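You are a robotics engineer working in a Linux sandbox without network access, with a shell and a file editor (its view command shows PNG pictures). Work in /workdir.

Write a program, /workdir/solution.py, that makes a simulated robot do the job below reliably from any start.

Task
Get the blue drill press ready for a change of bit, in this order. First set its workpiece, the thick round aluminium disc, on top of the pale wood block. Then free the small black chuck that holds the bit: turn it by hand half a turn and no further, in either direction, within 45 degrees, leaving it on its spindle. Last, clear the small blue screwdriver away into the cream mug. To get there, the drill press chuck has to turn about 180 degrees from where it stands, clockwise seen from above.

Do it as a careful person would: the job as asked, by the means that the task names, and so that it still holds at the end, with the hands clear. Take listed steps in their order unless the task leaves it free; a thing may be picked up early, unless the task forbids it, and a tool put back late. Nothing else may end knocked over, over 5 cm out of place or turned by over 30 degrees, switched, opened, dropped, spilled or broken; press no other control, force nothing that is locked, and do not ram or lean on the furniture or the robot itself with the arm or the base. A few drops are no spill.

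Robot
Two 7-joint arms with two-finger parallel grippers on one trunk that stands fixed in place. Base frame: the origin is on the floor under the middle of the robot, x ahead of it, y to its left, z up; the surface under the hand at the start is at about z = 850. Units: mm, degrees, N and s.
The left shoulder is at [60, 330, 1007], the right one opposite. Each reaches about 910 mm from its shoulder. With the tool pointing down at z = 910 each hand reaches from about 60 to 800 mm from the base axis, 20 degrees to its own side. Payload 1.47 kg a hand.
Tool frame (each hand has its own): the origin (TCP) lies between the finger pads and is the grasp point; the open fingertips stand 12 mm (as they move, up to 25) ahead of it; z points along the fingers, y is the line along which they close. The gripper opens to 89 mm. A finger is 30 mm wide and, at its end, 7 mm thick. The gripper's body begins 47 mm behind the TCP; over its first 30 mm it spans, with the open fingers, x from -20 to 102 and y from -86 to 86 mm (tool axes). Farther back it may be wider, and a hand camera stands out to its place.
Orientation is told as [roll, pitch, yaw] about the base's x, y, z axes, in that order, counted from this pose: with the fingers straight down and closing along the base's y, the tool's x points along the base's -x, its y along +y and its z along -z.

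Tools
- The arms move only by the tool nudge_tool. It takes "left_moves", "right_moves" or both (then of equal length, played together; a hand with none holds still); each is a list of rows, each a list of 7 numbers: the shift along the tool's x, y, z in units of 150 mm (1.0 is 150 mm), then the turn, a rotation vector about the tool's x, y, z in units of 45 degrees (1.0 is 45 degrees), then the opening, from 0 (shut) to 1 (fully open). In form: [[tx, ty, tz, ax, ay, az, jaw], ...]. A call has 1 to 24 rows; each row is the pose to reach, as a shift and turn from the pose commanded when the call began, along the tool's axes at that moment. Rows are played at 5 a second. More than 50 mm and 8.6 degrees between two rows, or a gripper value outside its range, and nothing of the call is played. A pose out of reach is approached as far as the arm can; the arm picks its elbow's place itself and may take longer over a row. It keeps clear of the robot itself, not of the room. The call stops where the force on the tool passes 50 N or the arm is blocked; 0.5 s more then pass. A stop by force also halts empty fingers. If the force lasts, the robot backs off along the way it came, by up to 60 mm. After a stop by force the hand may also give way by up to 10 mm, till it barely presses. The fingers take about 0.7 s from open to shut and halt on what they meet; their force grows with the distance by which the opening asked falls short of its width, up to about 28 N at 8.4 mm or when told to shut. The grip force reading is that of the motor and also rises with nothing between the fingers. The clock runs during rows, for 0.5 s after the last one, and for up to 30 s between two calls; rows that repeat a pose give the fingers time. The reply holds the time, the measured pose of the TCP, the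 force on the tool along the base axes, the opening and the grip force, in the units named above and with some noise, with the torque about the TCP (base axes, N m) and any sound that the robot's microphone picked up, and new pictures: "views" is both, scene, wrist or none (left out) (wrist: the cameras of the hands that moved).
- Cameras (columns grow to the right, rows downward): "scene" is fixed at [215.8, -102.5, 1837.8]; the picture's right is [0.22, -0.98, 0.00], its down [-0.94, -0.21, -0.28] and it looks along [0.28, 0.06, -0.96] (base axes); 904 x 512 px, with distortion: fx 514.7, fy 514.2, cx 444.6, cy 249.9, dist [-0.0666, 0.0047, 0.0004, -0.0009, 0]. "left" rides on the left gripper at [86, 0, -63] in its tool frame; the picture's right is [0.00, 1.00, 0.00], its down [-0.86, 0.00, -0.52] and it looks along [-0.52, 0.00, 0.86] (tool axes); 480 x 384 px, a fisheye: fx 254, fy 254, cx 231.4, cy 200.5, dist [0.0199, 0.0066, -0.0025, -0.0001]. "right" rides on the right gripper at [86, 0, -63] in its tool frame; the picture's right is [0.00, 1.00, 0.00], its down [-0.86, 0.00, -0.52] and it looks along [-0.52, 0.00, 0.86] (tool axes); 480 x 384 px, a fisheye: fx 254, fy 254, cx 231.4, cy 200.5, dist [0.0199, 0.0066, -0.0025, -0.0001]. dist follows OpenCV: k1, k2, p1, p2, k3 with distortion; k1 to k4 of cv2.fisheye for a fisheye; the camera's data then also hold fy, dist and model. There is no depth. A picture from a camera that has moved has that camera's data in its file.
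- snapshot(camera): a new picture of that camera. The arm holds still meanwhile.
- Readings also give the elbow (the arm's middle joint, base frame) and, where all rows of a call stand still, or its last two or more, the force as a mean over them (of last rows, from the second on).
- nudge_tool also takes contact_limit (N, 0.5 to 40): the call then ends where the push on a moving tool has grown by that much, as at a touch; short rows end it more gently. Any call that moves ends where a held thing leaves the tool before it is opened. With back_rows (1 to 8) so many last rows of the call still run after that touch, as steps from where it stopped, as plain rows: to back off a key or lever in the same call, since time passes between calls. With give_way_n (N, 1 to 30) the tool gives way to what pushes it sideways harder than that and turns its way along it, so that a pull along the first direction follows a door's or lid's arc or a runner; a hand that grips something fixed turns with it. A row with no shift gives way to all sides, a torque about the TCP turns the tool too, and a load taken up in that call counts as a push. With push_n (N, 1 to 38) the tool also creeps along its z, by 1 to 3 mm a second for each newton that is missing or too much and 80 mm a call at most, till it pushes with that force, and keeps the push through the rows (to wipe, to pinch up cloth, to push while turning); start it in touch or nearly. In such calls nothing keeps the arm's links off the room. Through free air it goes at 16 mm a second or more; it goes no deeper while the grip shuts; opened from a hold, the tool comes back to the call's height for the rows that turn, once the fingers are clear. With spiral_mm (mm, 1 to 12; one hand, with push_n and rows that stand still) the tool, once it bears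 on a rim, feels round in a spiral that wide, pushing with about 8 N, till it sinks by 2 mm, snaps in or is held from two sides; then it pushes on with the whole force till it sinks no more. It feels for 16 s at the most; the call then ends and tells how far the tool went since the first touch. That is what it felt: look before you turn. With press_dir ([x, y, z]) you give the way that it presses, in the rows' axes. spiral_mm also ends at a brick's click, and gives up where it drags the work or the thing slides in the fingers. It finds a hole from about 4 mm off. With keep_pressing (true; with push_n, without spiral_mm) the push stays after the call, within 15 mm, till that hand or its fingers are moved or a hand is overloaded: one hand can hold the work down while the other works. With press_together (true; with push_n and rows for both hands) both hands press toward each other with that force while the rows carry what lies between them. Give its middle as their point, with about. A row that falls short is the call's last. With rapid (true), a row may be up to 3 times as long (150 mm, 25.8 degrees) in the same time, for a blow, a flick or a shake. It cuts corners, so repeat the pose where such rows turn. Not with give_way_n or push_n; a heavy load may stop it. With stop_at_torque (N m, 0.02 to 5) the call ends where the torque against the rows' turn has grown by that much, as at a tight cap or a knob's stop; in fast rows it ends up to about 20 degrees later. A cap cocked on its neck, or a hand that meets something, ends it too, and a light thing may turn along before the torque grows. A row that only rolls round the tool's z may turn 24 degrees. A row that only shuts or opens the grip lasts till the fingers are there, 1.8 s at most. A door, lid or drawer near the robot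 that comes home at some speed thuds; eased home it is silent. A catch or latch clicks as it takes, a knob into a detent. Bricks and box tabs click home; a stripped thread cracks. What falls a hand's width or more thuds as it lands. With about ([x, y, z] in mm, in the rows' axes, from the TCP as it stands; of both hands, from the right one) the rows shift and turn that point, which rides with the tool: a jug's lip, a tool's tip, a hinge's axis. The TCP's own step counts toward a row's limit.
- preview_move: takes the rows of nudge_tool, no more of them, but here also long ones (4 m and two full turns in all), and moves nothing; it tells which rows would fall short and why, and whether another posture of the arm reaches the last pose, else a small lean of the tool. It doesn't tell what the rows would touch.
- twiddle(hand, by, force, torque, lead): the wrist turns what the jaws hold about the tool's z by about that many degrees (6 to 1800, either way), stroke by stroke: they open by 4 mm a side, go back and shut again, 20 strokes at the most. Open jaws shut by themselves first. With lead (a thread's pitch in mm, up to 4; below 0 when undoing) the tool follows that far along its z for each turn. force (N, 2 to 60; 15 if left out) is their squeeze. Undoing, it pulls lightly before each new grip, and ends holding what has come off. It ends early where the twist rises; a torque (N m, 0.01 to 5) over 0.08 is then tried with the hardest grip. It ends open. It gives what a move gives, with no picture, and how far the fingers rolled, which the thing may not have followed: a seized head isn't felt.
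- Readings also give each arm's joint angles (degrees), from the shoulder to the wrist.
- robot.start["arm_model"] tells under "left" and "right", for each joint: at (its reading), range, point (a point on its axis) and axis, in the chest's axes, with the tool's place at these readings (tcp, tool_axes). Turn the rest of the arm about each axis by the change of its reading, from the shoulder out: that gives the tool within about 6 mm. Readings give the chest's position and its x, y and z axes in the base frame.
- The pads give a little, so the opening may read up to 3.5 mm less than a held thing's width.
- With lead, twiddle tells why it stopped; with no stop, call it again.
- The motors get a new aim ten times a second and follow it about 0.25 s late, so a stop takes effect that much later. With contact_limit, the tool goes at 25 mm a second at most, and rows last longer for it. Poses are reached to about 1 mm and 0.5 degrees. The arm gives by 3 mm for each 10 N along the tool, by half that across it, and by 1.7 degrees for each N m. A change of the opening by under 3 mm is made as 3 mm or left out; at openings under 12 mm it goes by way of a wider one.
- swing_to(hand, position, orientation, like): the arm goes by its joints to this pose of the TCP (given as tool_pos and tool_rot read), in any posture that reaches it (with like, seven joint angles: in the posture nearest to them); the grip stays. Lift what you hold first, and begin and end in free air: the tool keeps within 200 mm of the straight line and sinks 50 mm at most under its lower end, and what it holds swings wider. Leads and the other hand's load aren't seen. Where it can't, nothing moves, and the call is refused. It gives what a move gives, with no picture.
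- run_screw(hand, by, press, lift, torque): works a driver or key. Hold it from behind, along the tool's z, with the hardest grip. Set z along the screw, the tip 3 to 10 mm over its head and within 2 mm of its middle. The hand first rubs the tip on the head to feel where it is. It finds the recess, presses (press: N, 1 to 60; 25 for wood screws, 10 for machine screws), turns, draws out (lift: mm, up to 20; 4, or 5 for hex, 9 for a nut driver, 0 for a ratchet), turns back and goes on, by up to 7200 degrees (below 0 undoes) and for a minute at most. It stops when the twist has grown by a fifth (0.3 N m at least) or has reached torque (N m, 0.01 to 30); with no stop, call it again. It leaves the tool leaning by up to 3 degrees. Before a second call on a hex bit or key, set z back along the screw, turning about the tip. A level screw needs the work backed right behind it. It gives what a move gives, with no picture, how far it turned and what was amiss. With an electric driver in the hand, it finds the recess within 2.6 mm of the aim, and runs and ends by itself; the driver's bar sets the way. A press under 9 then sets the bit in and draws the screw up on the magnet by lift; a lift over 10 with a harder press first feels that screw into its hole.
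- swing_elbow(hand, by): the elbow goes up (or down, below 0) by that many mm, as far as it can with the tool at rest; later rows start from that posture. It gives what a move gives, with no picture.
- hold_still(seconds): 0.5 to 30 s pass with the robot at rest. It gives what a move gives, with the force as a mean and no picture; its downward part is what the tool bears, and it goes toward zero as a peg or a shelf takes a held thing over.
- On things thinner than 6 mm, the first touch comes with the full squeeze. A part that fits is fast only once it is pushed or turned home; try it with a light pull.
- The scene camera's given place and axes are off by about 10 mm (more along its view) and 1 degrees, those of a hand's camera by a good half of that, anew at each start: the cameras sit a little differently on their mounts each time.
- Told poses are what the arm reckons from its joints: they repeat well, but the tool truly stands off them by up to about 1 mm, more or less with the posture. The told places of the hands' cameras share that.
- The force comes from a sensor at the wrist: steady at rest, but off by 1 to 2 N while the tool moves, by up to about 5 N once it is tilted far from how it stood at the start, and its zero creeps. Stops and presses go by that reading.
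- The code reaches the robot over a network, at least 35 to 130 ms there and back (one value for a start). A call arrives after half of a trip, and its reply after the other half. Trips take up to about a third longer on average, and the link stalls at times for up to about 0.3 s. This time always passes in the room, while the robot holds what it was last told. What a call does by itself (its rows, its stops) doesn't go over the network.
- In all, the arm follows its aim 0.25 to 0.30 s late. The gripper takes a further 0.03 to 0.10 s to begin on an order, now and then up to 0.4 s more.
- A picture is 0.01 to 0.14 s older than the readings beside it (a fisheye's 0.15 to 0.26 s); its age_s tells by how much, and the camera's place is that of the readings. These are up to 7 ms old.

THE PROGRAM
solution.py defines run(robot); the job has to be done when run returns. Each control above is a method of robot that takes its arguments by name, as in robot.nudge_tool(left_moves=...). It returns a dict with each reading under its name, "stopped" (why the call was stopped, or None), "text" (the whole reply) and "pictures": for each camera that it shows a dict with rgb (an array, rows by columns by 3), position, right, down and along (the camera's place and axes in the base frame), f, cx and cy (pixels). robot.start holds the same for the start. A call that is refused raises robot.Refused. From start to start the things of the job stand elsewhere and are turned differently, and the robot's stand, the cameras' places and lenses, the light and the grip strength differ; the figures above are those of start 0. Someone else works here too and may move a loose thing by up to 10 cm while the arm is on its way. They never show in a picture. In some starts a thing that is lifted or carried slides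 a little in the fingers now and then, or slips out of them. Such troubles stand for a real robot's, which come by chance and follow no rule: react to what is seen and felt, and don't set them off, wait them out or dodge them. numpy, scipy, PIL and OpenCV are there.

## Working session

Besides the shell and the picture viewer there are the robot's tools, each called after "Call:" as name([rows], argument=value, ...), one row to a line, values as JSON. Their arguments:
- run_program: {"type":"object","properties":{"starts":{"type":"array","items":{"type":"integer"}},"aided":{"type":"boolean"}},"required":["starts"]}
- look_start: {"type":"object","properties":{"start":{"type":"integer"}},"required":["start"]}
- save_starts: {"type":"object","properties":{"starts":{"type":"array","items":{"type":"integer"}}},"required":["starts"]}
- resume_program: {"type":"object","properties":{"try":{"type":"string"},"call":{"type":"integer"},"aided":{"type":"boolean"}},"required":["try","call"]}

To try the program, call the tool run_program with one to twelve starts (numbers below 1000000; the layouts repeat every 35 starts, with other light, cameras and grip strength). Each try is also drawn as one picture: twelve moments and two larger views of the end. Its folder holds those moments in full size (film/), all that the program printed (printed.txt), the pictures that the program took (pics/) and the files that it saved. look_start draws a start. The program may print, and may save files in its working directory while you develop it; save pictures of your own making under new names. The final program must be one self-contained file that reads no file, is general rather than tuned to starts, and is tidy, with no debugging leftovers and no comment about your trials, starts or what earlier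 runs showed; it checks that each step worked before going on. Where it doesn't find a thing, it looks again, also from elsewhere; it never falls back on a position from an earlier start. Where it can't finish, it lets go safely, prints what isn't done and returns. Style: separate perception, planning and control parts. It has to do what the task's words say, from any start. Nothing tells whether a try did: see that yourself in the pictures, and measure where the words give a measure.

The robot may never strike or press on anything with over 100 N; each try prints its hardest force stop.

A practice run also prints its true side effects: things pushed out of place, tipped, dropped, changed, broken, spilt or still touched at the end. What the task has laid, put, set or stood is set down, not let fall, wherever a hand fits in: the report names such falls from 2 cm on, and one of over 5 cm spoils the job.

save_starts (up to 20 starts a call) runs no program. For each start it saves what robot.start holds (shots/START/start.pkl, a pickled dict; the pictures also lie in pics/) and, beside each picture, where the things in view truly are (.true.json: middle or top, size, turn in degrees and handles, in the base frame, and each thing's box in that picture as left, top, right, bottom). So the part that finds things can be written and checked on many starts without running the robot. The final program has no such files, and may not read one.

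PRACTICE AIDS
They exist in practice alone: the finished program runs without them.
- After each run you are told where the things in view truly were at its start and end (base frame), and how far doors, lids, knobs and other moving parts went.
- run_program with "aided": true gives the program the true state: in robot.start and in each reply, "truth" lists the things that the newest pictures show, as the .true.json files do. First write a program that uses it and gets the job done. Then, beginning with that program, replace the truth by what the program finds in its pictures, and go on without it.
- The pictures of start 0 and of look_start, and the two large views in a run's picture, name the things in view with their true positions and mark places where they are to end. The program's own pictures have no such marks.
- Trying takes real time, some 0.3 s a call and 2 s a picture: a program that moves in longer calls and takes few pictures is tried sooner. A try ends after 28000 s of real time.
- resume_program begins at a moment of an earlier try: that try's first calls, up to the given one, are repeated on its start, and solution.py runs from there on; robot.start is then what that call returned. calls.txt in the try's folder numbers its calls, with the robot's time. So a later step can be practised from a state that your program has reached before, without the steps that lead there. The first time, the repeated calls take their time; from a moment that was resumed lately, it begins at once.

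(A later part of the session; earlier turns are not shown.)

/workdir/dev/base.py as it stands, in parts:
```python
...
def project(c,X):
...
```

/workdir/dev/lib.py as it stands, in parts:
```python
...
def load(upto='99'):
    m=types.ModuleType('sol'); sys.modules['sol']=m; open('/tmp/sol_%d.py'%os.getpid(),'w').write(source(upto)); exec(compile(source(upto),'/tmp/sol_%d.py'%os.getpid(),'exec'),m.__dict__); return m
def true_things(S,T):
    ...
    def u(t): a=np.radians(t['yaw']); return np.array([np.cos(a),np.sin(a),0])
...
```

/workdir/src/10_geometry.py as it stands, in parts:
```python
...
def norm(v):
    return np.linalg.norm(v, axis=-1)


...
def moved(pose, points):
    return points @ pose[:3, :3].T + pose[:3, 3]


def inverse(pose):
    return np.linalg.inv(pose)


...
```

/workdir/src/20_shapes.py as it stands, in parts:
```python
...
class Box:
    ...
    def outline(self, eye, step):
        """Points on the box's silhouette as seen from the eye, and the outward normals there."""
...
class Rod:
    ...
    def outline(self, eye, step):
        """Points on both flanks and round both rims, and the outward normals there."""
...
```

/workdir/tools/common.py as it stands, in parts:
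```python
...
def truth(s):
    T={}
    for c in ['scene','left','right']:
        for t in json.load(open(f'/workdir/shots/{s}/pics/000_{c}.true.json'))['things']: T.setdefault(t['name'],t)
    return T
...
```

```bash
cd /workdir && cat dev/lib.py dev/p1.py dev/pall.sh dev/base.py dev/e2.py dev/calib.py tools/common.py
```

```text
import sys,glob,types; sys.path[:0]=['/workdir/tools']
from common import *
def source(upto='99'): return ''.join(open(f).read() for f in sorted(glob.glob('/workdir/src/*.py')) if os.path.basename(f)[:2]<=upto)
def load(upto='99'):
    m=types.ModuleType('sol'); sys.modules['sol']=m; open('/tmp/sol_%d.py'%os.getpid(),'w').write(source(upto)); exec(compile(source(upto),'/tmp/sol_%d.py'%os.getpid(),'exec'),m.__dict__); return m
def true_things(S,T):
    if isinstance(T,list): T={t['name']:t for t in T}
    o={}
    def u(t): a=np.radians(t['yaw']); return np.array([np.cos(a),np.sin(a),0])
    def foot(t): return np.array([*t['centre'][:2],t['centre'][2]-t['size'][2]/2])
    if 'drill press chuck' in T: o[S.PRESS.name]=S.PRESS.at(S.upright([*T['drill press chuck']['centre'][:2],850]))
    if t:=T.get('aluminium paperweight'): o['disc']=S.DISC.at(S.upright(foot(t)))
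    if t:=T.get('wood block'): o['block']=S.BLOCK.at(S.upright(foot(t)+[0,0,.5],t['yaw']))
    if t:=T.get('mug'): o['mug']=S.MUG.at(S.upright(foot(t)-19*u(t)+[0,0,.5],t['yaw']))
    if t:=T.get('trimmer screwdriver'): o['screwdriver']=S.DRIVER.at(S.upright(np.array(t['centre'])-27*u(t)-[0,0,.5],t['yaw']))
    return o
from lib import *; import time
S=load('59'); np.set_printoptions(precision=1,suppress=True,linewidth=200)
def desc(p):
    R=p.visit.spot[:3,:3]; z=R[:,2]
    return f"{p.hand[0]} c={p.cost:.1f} k={p.visit.kind} head={np.degrees(np.arctan2(z[1],z[0])):.0f} tilt={np.degrees(np.arccos(np.clip(-z[2],-1,1))):.0f} camz={R[2,0]:.1f} q={p.first.round()}"
for s in map(int,sys.argv[1:]):
    st=start(s); T=true_things(S,truth(s)); arms={h:S.Arm(st,h) for h in S.HANDS}; P=S.Planner(arms,lambda h:np.array(st[h+'_joint angles']))
    pr=T[S.PRESS.name]; stand=S.Thing('stand',(S.Box((70,245,0),(220,400,110)),S.Rod((0,330,80),(0,330,280),22),S.Box((0,320,230),(150,340,260))),pr.pose)
    room=S.Room(list(T.values())+[stand],850,pr.position[0]+130)
    print('==',s,pr.position)
    for n,picks,places in [('disc',S.disc_picks,lambda h:S.disc_places(T['block'],h)),('screwdriver',S.driver_picks,lambda h:S.driver_places(T['mug'],h))]:
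        t=time.time(); pl=P.plans(room.without(n),picks(T[n])); t1=time.time()-t
        done=set();k=0
        for p in pl:
            key=(p.hand,p.visit.kind)
            if key in done: continue
            done.add(key); pp=P.plans(room.without(n),places(p.visit.hold),[p.hand])
            if pp: print('  ',n,len(pl),desc(p),'->',len(pp),desc(pp[0])); k+=1
            if k==2: break
        if not k: pl=P.plans(room.without(n),S.driver_picks(T['screwdriver'],True)); print('  NONE',n,len(done),'cramped',len(pl),pl and desc(pl[0]))
        print('     t',round(t1,1),round(time.time()-t,1))
    t=time.time(); pl=P.plans(room.without('disc'),S.chuck_visits(pr)); print('   chuck',len(pl),pl and desc(pl[0]),round(time.time()-t,1))
python3 dev/p1.py $(seq 0 17) > out/p1a.txt & python3 dev/p1.py $(seq 18 34) > out/p1b.txt; wait; cat out/p1a.txt out/p1b.txt | grep -v '^     t' | awk '/^==/{printf "\n%s",$2;d=0;s=0;next} /NONE/{printf "%s",$0;next} /disc/{if(!d++)printf "%s",$0;next} /screw/{if(!s++)printf "%s",$0;next} {printf "%s",$0}' | sed 's/q=\[[^]]*\]//g; s/camz=[-0-9.]*//g; s/k=()//g; s/  */ /g; s/screwdriver/| scr/; s/chuck/| ch/; s/head=/h/g; s/tilt=/t/g; s/c=//g; s/k=//g'
import numpy as np, cv2, pickle, time
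from scipy.spatial.transform import Rotation as Rot
R0=np.diag([-1.,1,-1])
def rpy2R(r): return Rot.from_euler('xyz',r,degrees=True).as_matrix()@R0
def R2rpy(R):
    import warnings
    with warnings.catch_warnings():
        warnings.simplefilter('ignore')
        return Rot.from_matrix(R@R0).as_euler('xyz',degrees=True)
def rv(v): return Rot.from_rotvec(v).as_matrix()
def toolR(yaw,tilt,roll=0):
    "fingers lean by tilt from straight down toward heading yaw; roll about the fingers"
    return rv([0,0,np.radians(yaw)])@rv([0,-np.radians(tilt),0])@R0@rv([0,0,np.radians(roll)])
class Arm:
    def __init__(s,st,h):
        m=st['arm_model'][h]; C=np.array(st['chest axes']).T; c=np.array(st['chest position'])
        s.at=np.array(m['at']); s.rng=np.array(m['range']); s.pt=np.array(m['point'])@C.T+c
        s.ax=np.array(m['axis'])@C.T; s.ax/=np.linalg.norm(s.ax,axis=1)[:,None]
        s.tcp=C@np.array(m['tcp'])+c; s.R=Rot.from_matrix(C@np.array(m['tool_axes']).T).as_matrix()
    def fk(s,q):
        R=np.eye(3);t=np.zeros(3);P=[];A=[]
        for i in range(7):
            P.append(R@s.pt[i]+t);A.append(R@s.ax[i])
            Ri=rv(s.ax[i]*np.radians(q[i]-s.at[i])); t=t+R@(s.pt[i]-Ri@s.pt[i]); R=R@Ri
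        return R@s.tcp+t,R@s.R,np.array(P),np.array(A)
    def ik(s,p,R,q0,n=100):
        q=np.array(q0,float)
        for _ in range(n):
            t,Rt,P,A=s.fk(q); e=np.r_[p-t,200*Rot.from_matrix(R@Rt.T).as_rotvec()]
            if np.linalg.norm(e)<.1: return q,True
            J=np.r_[np.cross(A,t-P).T,200*A.T]
            d=J.T@np.linalg.solve(J@J.T+100*np.eye(6),e); d*=min(1,.25/abs(d).max())
            q=np.clip(q+np.degrees(d),s.rng[:,0]+3,s.rng[:,1]-3)
        return q,False
def pose(r,h): return np.array(r[h+'_tool_pos'],float),rpy2R(r[h+'_tool_rot'])
def project(c,X):
    X=np.asarray(X,float); Y=(X-c['position'])@np.array([c['right'],c['down'],c['along']]).T
    k=c['dist']
    if c['model']=='fisheye':
        r=np.hypot(Y[...,0],Y[...,1])+1e-9; th=np.arctan2(r,Y[...,2]); t2=th*th
        d=th*(1+t2*(k[0]+t2*(k[1]+t2*(k[2]+t2*k[3]))))/r; x=Y[...,0]*d;y=Y[...,1]*d
    else:
        a=Y[...,0]/Y[...,2];b=Y[...,1]/Y[...,2];r2=a*a+b*b;d=1+r2*(k[0]+r2*(k[1]+r2*k[4]))
        x=a*d+2*k[2]*a*b+k[3]*(r2+2*a*a);y=b*d+k[2]*(r2+2*b*b)+2*k[3]*a*b
    return np.stack([c['f']*x+c['cx'],c['fy']*y+c['cy']],-1)
def rays(c,uv):
    uv=np.asarray(uv,float); k=np.array(c['dist']); x=(uv[...,0]-c['cx'])/c['f'];y=(uv[...,1]-c['cy'])/c['fy']
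    if c['model']=='fisheye':
        d=np.hypot(x,y)+1e-12;th=d.copy()
        for _ in range(8):
            t2=th*th; th=d/(1+t2*(k[0]+t2*(k[1]+t2*(k[2]+t2*k[3]))))
        Y=np.stack([x/d*np.sin(th),y/d*np.sin(th),np.cos(th)],-1)
    else:
        a,b=x,y
        for _ in range(10):
            r2=a*a+b*b;d=1+r2*(k[0]+r2*(k[1]+r2*k[4]))
            a,b=(x-2*k[2]*a*b-k[3]*(r2+2*a*a))/d,(y-k[2]*(r2+2*b*b)-2*k[3]*a*b)/d
        Y=np.stack([a,b,np.ones_like(a)],-1);Y/=np.linalg.norm(Y,axis=-1,keepdims=True)
    return Y@np.array([c['right'],c['down'],c['along']])
class Bot:
    def __init__(s,robot):
        s.r=robot;s.last=robot.start;s.log=[];s.jaw={'left':1.,'right':1.}
        if 'arm_model' in robot.start: s.arm={h:Arm(robot.start,h) for h in('left','right')}
    def note(s,r):
        s.last={**s.last,**r}
        if r.get('stopped'): print('STOPPED',r['stopped'])
        return r
    def move(s,h,p,R,jaw=None,step=30,ang=7,**kw):
        if jaw is not None: s.jaw[h]=jaw
        while True:
            p0,Ra=pose(s.last,h); d=Ra.T@(np.array(p)-p0); w=np.degrees(Rot.from_matrix(Ra.T@R).as_rotvec())
            n=int(max(1,np.ceil(max(np.linalg.norm(d)/step,np.linalg.norm(w)/ang))))
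            rows=[[*map(float,d*k/n/150),*map(float,w*k/n/45),s.jaw[h]] for k in range(1,min(n,24)+1)]
            r=s.note(s.r.nudge_tool(**{h+'_moves':rows},**kw))
            if n<=24 or r['stopped']: return r
    def swing(s,h,p,R,like=None):
        kw={} if like is None else {'like':[float(x) for x in like]}
        return s.note(s.r.swing_to(hand=h,position=[float(x) for x in p],orientation=[float(x) for x in R2rpy(R)],**kw))
    def snap(s,cam,tag=''):
        r=s.note(s.r.snapshot(camera=cam)); s.log.append(dict(tag=tag,cam=cam,pic=r['pictures'][cam],state={k:v for k,v in s.last.items() if k not in('pictures','text')}))
        return r['pictures'][cam]
    def save(s): pickle.dump(s.log,open('log.pkl','wb'))
def lookR(campos,target,roll_hint):
    "tool pose whose camera sits at campos and looks at target; tool x as near roll_hint as may be"
    a=np.array(target,float)-campos;a/=np.linalg.norm(a)
    y=np.cross(a,roll_hint);y/=np.linalg.norm(y); d=np.cross(a,y)
    M=np.array([y,d,a]).T; Mt=np.array([[0,1,0],[-.857,0,-.515],[-.515,0,.857]]).T
    R=Rot.from_matrix(M@Mt.T).as_matrix(); return np.array(campos)-R@[86,0,-63],R
def go(b,h,p,R):
    q,ok=b.arm[h].ik(np.array(p,float),R,b.last[h+'_joint angles'])
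    t=b.last['time']
    try: r=b.swing(h,p,R,q)
    except b.r.Refused as e: print('refused',e); return False
    print(h,ok,'dq',(np.array(r[h+'_joint angles'])-q).round(1),'dp',(np.array(r[h+'_tool_pos'])-p).round(1),'t',round(r['time']-t,1),r[h+'_joint angles'])
    b.note(b.r.hold_still(seconds=.5)); return True
def run(robot):
    b=Bot(robot)
    try:
        go(b,'left',[300,400,1200],toolR(0,0))
        for p,R in [([420,-130,1150],toolR(0,0)),([450,-100,1120],toolR(0,25)),([450,-250,1120],toolR(40,20)),([450,-30,1120],toolR(-40,25)),([440,-130,1050],toolR(0,45)),([480,-330,1080],toolR(50,40)),([580,-370,1050],toolR(70,45)),([400,-300,1200],toolR(0,0)),([530,-230,1120],toolR(0,0)),([450,0,1150],toolR(40,20)),([520,130,1100],toolR(40,20)),([520,100,1150],toolR(30,50)),([350,-250,1200],toolR(0,0))]:
            if go(b,'right',p,R): b.snap('right','scene')
        # the left hand as seen from the right one
        P=np.array([400,60,1150.])
        go(b,'left',P,toolR(0,0))
        for cam,tg in [([400,-220,1200],[400,60,1230]),([300,-200,1150],[400,60,1230])]:
            p,R=lookR(np.array(cam,float),tg,[0,0,-1])
            if go(b,'right',p,R): b.snap('right','grip')
        for yaw in (-45,-90):
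            go(b,'left',P,toolR(yaw,0)); b.snap('right','grip')
        for j in (.6,.3,.12,0,1):
            b.move('left',P,toolR(-90,0),jaw=j); b.note(robot.hold_still(seconds=1)); print(j,b.last['left_opening'],b.last['left_grasp_force']); b.snap('right','grip'); b.snap('left','jaw')
        b.snap('scene')
    finally: b.save()
import sys; sys.path[:0]=['/workdir/dev','/workdir/tools']
from base import *; from common import *
from scipy.optimize import least_squares
def fix(c,x):
    c=dict(c); M=np.array([c['right'],c['down'],c['along']]).T; M=Rot.from_matrix(M).as_matrix()
    c['position']=c['position']+M@x[:3]; M=M@rv(np.radians(x[3:6])); c['right'],c['down'],c['along']=M.T; return c
def calib(pics,verbose=True):
    sift=cv2.SIFT_create(contrastThreshold=.015); F=[]
    for c in pics:
        g=cv2.cvtColor(c['rgb'],cv2.COLOR_RGB2GRAY); g=(255*(g/255.)**.6).astype(np.uint8)
        m=np.full(g.shape,255,np.uint8); m[230:,:160]=0; m[230:,305:]=0; m[335:]=0
        k,d=sift.detectAndCompute(g,m); uv=np.array([p.pt for p in k])-.25
        d=np.sqrt(d/d.sum(1,keepdims=True))
        loc=rays({**c,'right':[1,0,0],'down':[0,1,0],'along':[0,0,1]},uv); F.append((loc,d))
    Ms=np.array([Rot.from_matrix(np.array([c['right'],c['down'],c['along']]).T).as_matrix() for c in pics]); Ps=np.array([c['position'] for c in pics])
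    I=[];J=[];A=[];B=[]
    for i in range(len(pics)):
        for j in range(i):
            a=F[i][0]@Ms[i].T; b=F[j][0]@Ms[j].T; t=Ps[i]-Ps[j]; t/=np.linalg.norm(t)
            na=np.cross(t,a); nb=np.cross(t,b)
            e=abs(na@b.T)/np.sqrt((na**2).sum(1)[:,None]+(nb**2).sum(1)[None])
            D=np.sqrt(np.maximum(2-2*F[i][1]@F[j][1].T,0))+10*(e>.035)
            o=np.argsort(D,1); r=np.arange(len(D)); ok=(D[r,o[:,0]]<.75*D[r,o[:,1]])&(D[r,o[:,0]]<.45)&(D.argmin(0)[o[:,0]]==r)
            n=ok.sum(); I+=[i]*n;J+=[j]*n;A.append(F[i][0][ok]);B.append(F[j][0][o[ok,0]])
    I=np.array(I);J=np.array(J);A=np.concatenate(A);B=np.concatenate(B)
    def res(x):
        M=Ms@rv(np.radians(x[3:6])); P=Ps+Ms@x[:3]
        a=np.einsum('nij,nj->ni',M[I],A);b=np.einsum('nij,nj->ni',M[J],B);t=P[I]-P[J]
        na=np.cross(t,a); nb=np.cross(t,b)
        return np.r_[254*(na*b).sum(1)/np.sqrt((na**2).sum(1)+(nb**2).sum(1)),x[:3]/15,x[3:]/1.5]
    x=np.zeros(6)
    for fs in (3,1,.5): s=least_squares(res,x,loss='cauchy',f_scale=fs); x=s.x
    if verbose: print(len(I),'inl',(abs(res(x))<1).sum(),'med',np.median(abs(res(x))).round(2),x.round(2),np.sqrt(np.diag(np.linalg.inv(s.jac.T@s.jac))*.25).round(2))
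    return x
def tri(obs):
    A=np.zeros((3,3));b=np.zeros(3)
    for c,uv in obs:
        d=rays(c,uv);M=np.eye(3)-np.outer(d,d);A+=M;b+=M@c['position']
    X=np.linalg.solve(A,b); return X,[float(np.linalg.norm(project(c,X)-uv).round(1)) for c,uv in obs]
def onz(c,uv,z):
    d=rays(c,uv); return c['position']+d*((z-c['position'][2])/d[...,2])[...,None]
if __name__=='__main__':
    L=pickle.load(open('runs/004_start0/log.pkl','rb')); R=[l['pic'] for l in L if l['tag']=='scene']
    x=calib(R); calib(R[:5]);calib(R[5:]);calib(R[:4]);calib([R[i] for i in (0,2,3)])
    L3=pickle.load(open('runs/003_start0/log.pkl','rb')); Lp=[l['pic'] for l in L3 if l['cam']=='left']
    y=calib(Lp); calib(Lp[:4]);calib(Lp[4:])
    print([c['age_s'] for c in Lp])
    pickle.dump(dict(R=[fix(c,x) for c in R],L=[fix(c,y) for c in Lp],G=[(fix(l['pic'],x),l['state']) for l in L if l['tag']=='grip'],J=[(fix(l['pic'],y),l['state']) for l in L if l['tag']=='jaw']),open('out/cal0.pkl','wb'))
import json,glob,pickle,os,sys
import numpy as np
def truth(s):
    T={}
    for c in ['scene','left','right']:
        for t in json.load(open(f'/workdir/shots/{s}/pics/000_{c}.true.json'))['things']: T.setdefault(t['name'],t)
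    return T
def start(s): return pickle.load(open(f'/workdir/shots/{s}/start.pkl','rb'))
```

View /workdir/start0/pics/000_scene.png

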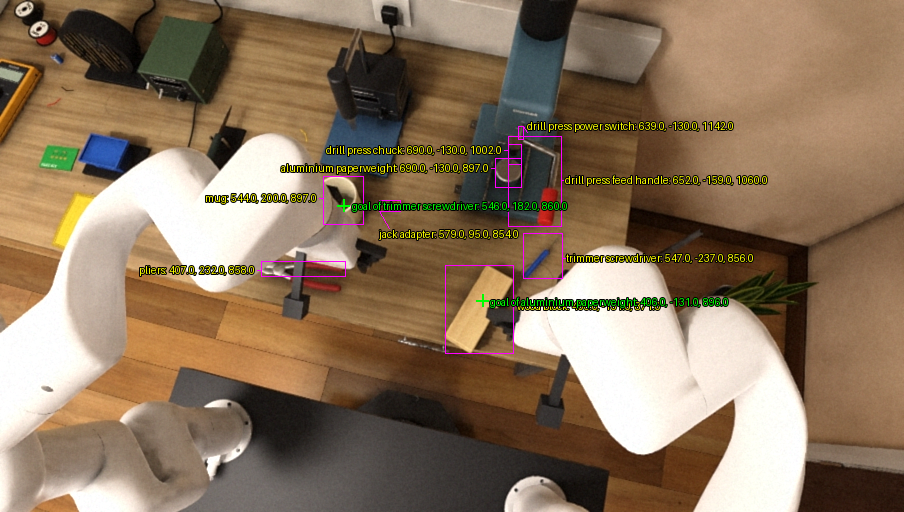

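```bash
cd /workdir && cat tools/mont.py tools/crop.py && python3 - <<'E'
import pickle,numpy as np,cv2
C=pickle.load(open('out/cal0.pkl','rb'))
print({k:len(v) for k,v in C.items()})
ims=[c['rgb'][::-1,::-1] for c in C['R'][:12]]
rows=[np.concatenate(ims[i:i+4],1) for i in range(0,12,4)]
cv2.imwrite('out/a.png',np.concatenate(rows)[...,::-1])
E
```

```text
import sys
from PIL import Image
out=sys.argv[1]; cols=int(sys.argv[2]); sc=float(sys.argv[3]); fs=sys.argv[4:]
ims=[Image.open(f).convert('RGB') for f in fs]; ims=[i.resize((int(i.width*sc),int(i.height*sc)),Image.BICUBIC) for i in ims]
w=max(i.width for i in ims);h=max(i.height for i in ims)
W=Image.new('RGB',(w*cols,h*((len(ims)+cols-1)//cols)))
for k,i in enumerate(ims): W.paste(i,(k%cols*w,k//cols*h))
W.save(out)
import sys,cv2,numpy as np
# crop.py out file x0 y0 x1 y1 scale gamma
out,f=sys.argv[1:3]; x0,y0,x1,y1,s=map(int,sys.argv[3:8]); g=float(sys.argv[8]) if len(sys.argv)>8 else 1
im=cv2.imread(f)[y0:y1,x0:x1]; im=(255*(im/255.)**g).astype(np.uint8)
im=cv2.resize(im,None,fx=s,fy=s,interpolation=cv2.INTER_CUBIC)
st=10 if s>=5 else 20
for x in range((x0+st-1)//st*st,x1,st): cv2.putText(im,str(x),(int((x-x0+.5)*s),12),0,.35,(0,255,255)); cv2.line(im,(int((x-x0+.5)*s),14),(int((x-x0+.5)*s),22),(0,255,255))
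for y in range((y0+st-1)//st*st,y1,st): cv2.putText(im,str(y),(0,int((y-y0+.5)*s)),0,.35,(0,255,255)); cv2.line(im,(22,int((y-y0+.5)*s)),(30,int((y-y0+.5)*s)),(0,255,255))
cv2.imwrite(out,im)
{'R': 13, 'L': 8, 'G': 9, 'J': 5}
```

View /workdir/out/a.png

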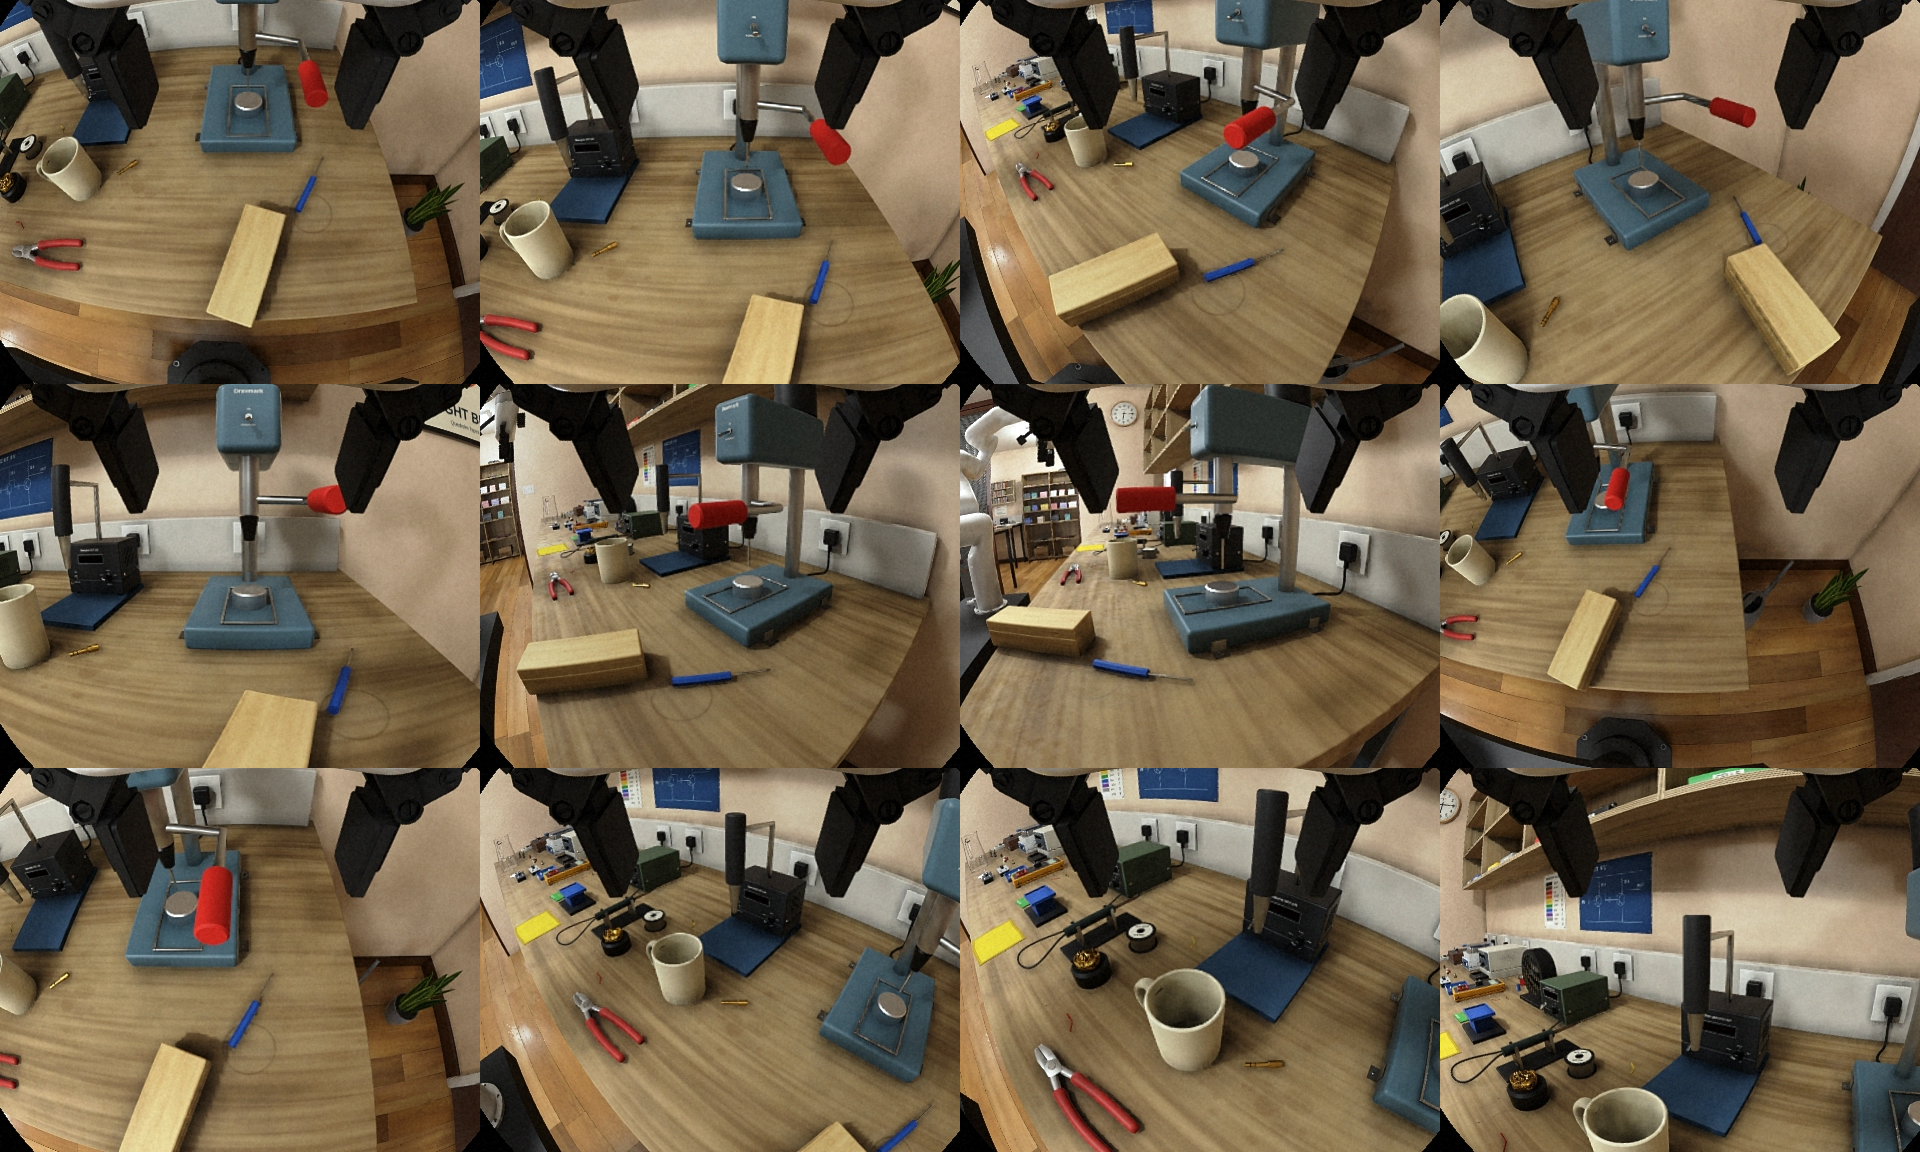

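```bash
cd /workdir && df -h . | tail -1 && cat > dev/o1.py <<'E'
from lib import *; from base import project; import cv2
S=load('39'); C=pickle.load(open('out/cal0.pkl','rb')); T=true_things(S,truth(0))
name=sys.argv[1]; th=T[name]; ctr=th.position+np.array(eval(sys.argv[2])); size=float(sys.argv[3]); idx=eval(sys.argv[4]); V=C['R']+C['L']; out=[]
for i in idx:
    c=V[i]; d=np.linalg.norm(ctr-c['position']); r=int(size/d*254); u=project(c,ctr).round().astype(int); sc=300/r
    M=np.array([[-sc,0,300+sc*u[0]],[0,-sc,300+sc*u[1]]]); im=cv2.warpAffine((255*(c['rgb']/255.)**.7).astype(np.uint8),M,(600,600),flags=cv2.INTER_CUBIC)
    eye=S.moved(S.inverse(th.pose),c['position'])
    for s in th.solids:
        p,n=s.outline(eye,4)
        for q in project(c,S.moved(th.pose,p)): cv2.circle(im,tuple(np.round((M@[*q,1])*8).astype(int)),8,(255,255,0) if s.colour else (255,0,255),-1,cv2.LINE_AA,3)
    cv2.putText(im,str(i),(5,20),0,.7,(0,255,0),2); out.append(im)
while len(out)%3: out.append(out[0]*0)
cv2.imwrite('out/a.png',np.concatenate([np.concatenate(out[i:i+3],1) for i in range(0,len(out),3)])[...,::-1])
E
export OMP_NUM_THREADS=1; python3 dev/o1.py "drill press" "(0,0,150)" 220 "[1,3,4,5,6,8]"
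```

```text
/dev/vda        252G  1.6G   80G   2% /
```

View /workdir/out/a.png

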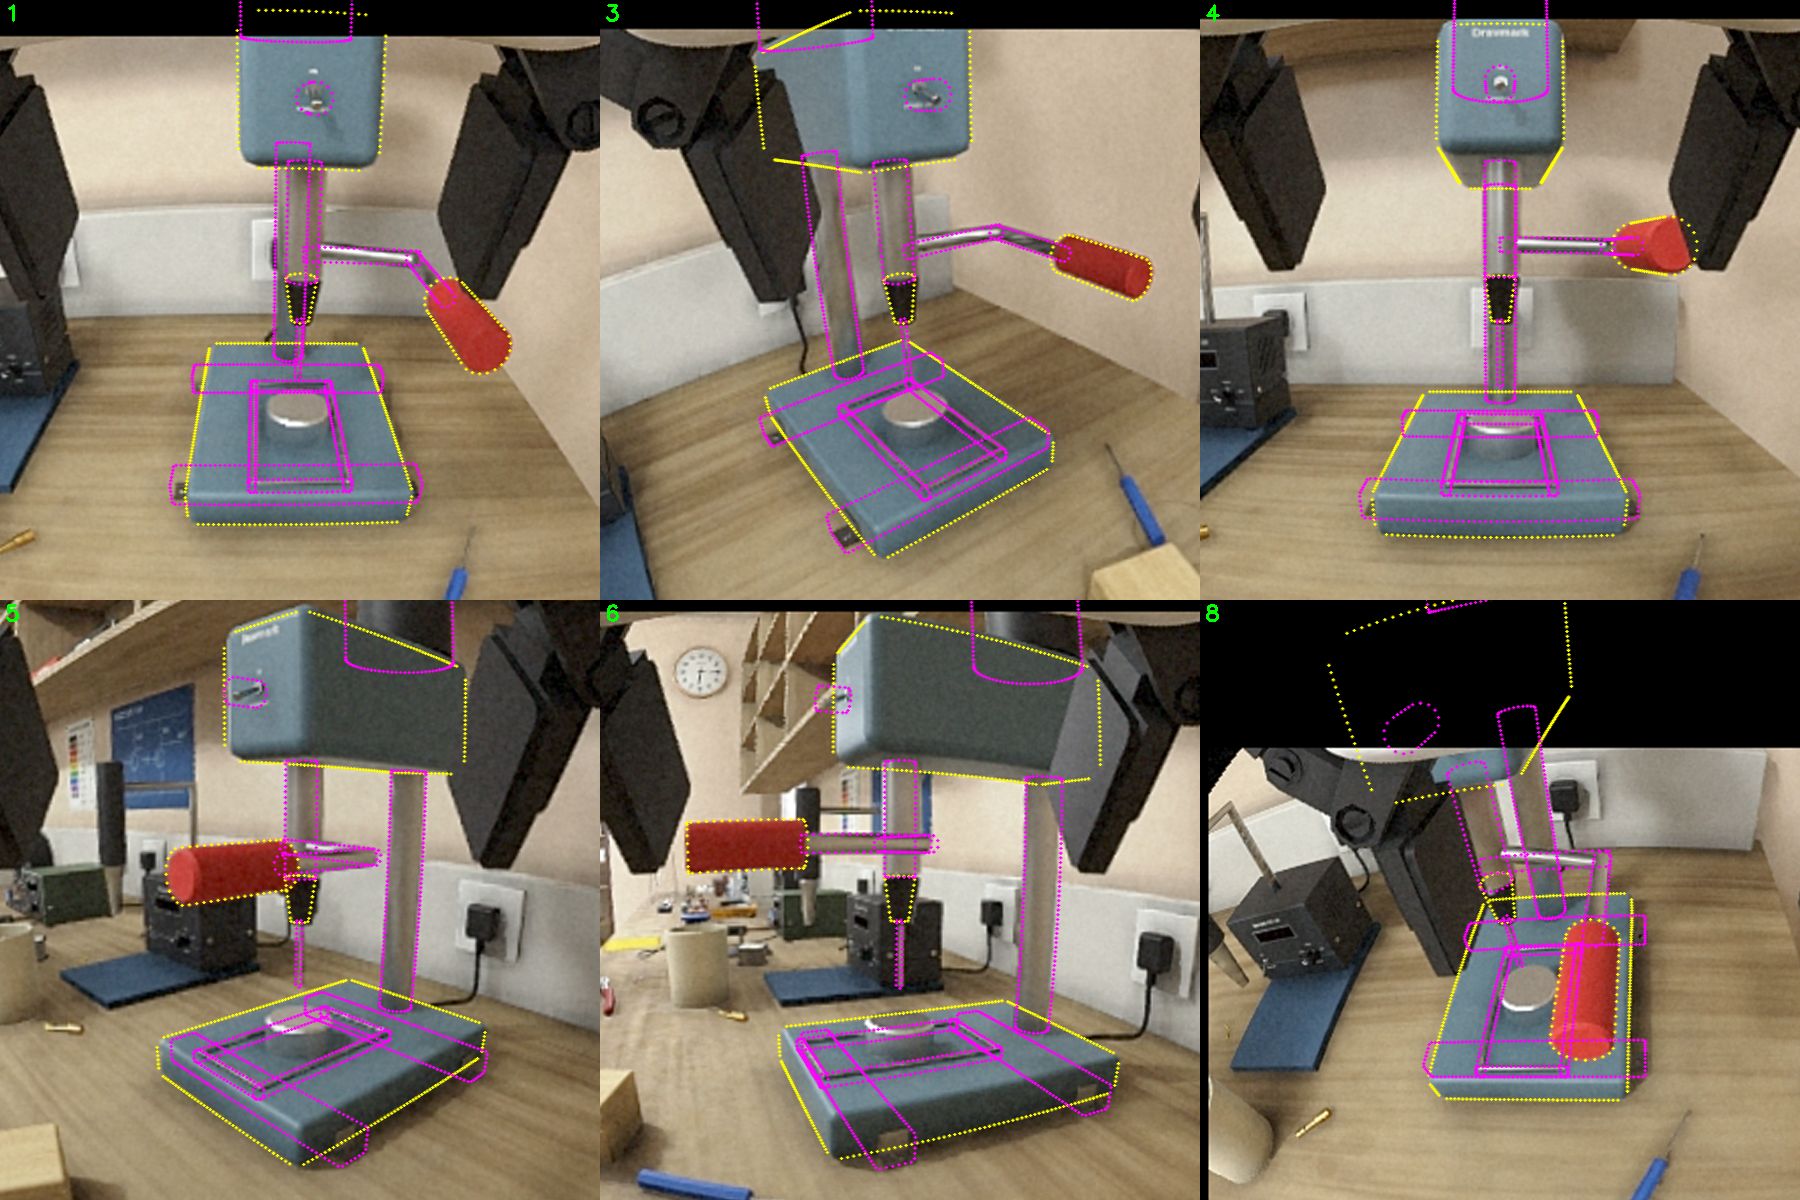

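```bash
cd /workdir && export OMP_NUM_THREADS=1; python3 dev/o1.py mug "(0,0,50)" 90 "[1,9,10,13,14,15]"; cp out/a.png out/m.png;  python3 dev/o1.py screwdriver "(20,0,0)" 80 "[0,2,6]"; cp out/a.png out/s.png; python3 dev/o1.py block "(0,0,20)" 110 "[0,2,5]"; cp out/a.png out/k.png; python3 - <<'E'
import cv2,numpy as np
cv2.imwrite('out/b.png',np.concatenate([cv2.imread('out/s.png'),cv2.imread('out/k.png')]))
E
```

```text
(no output)
```

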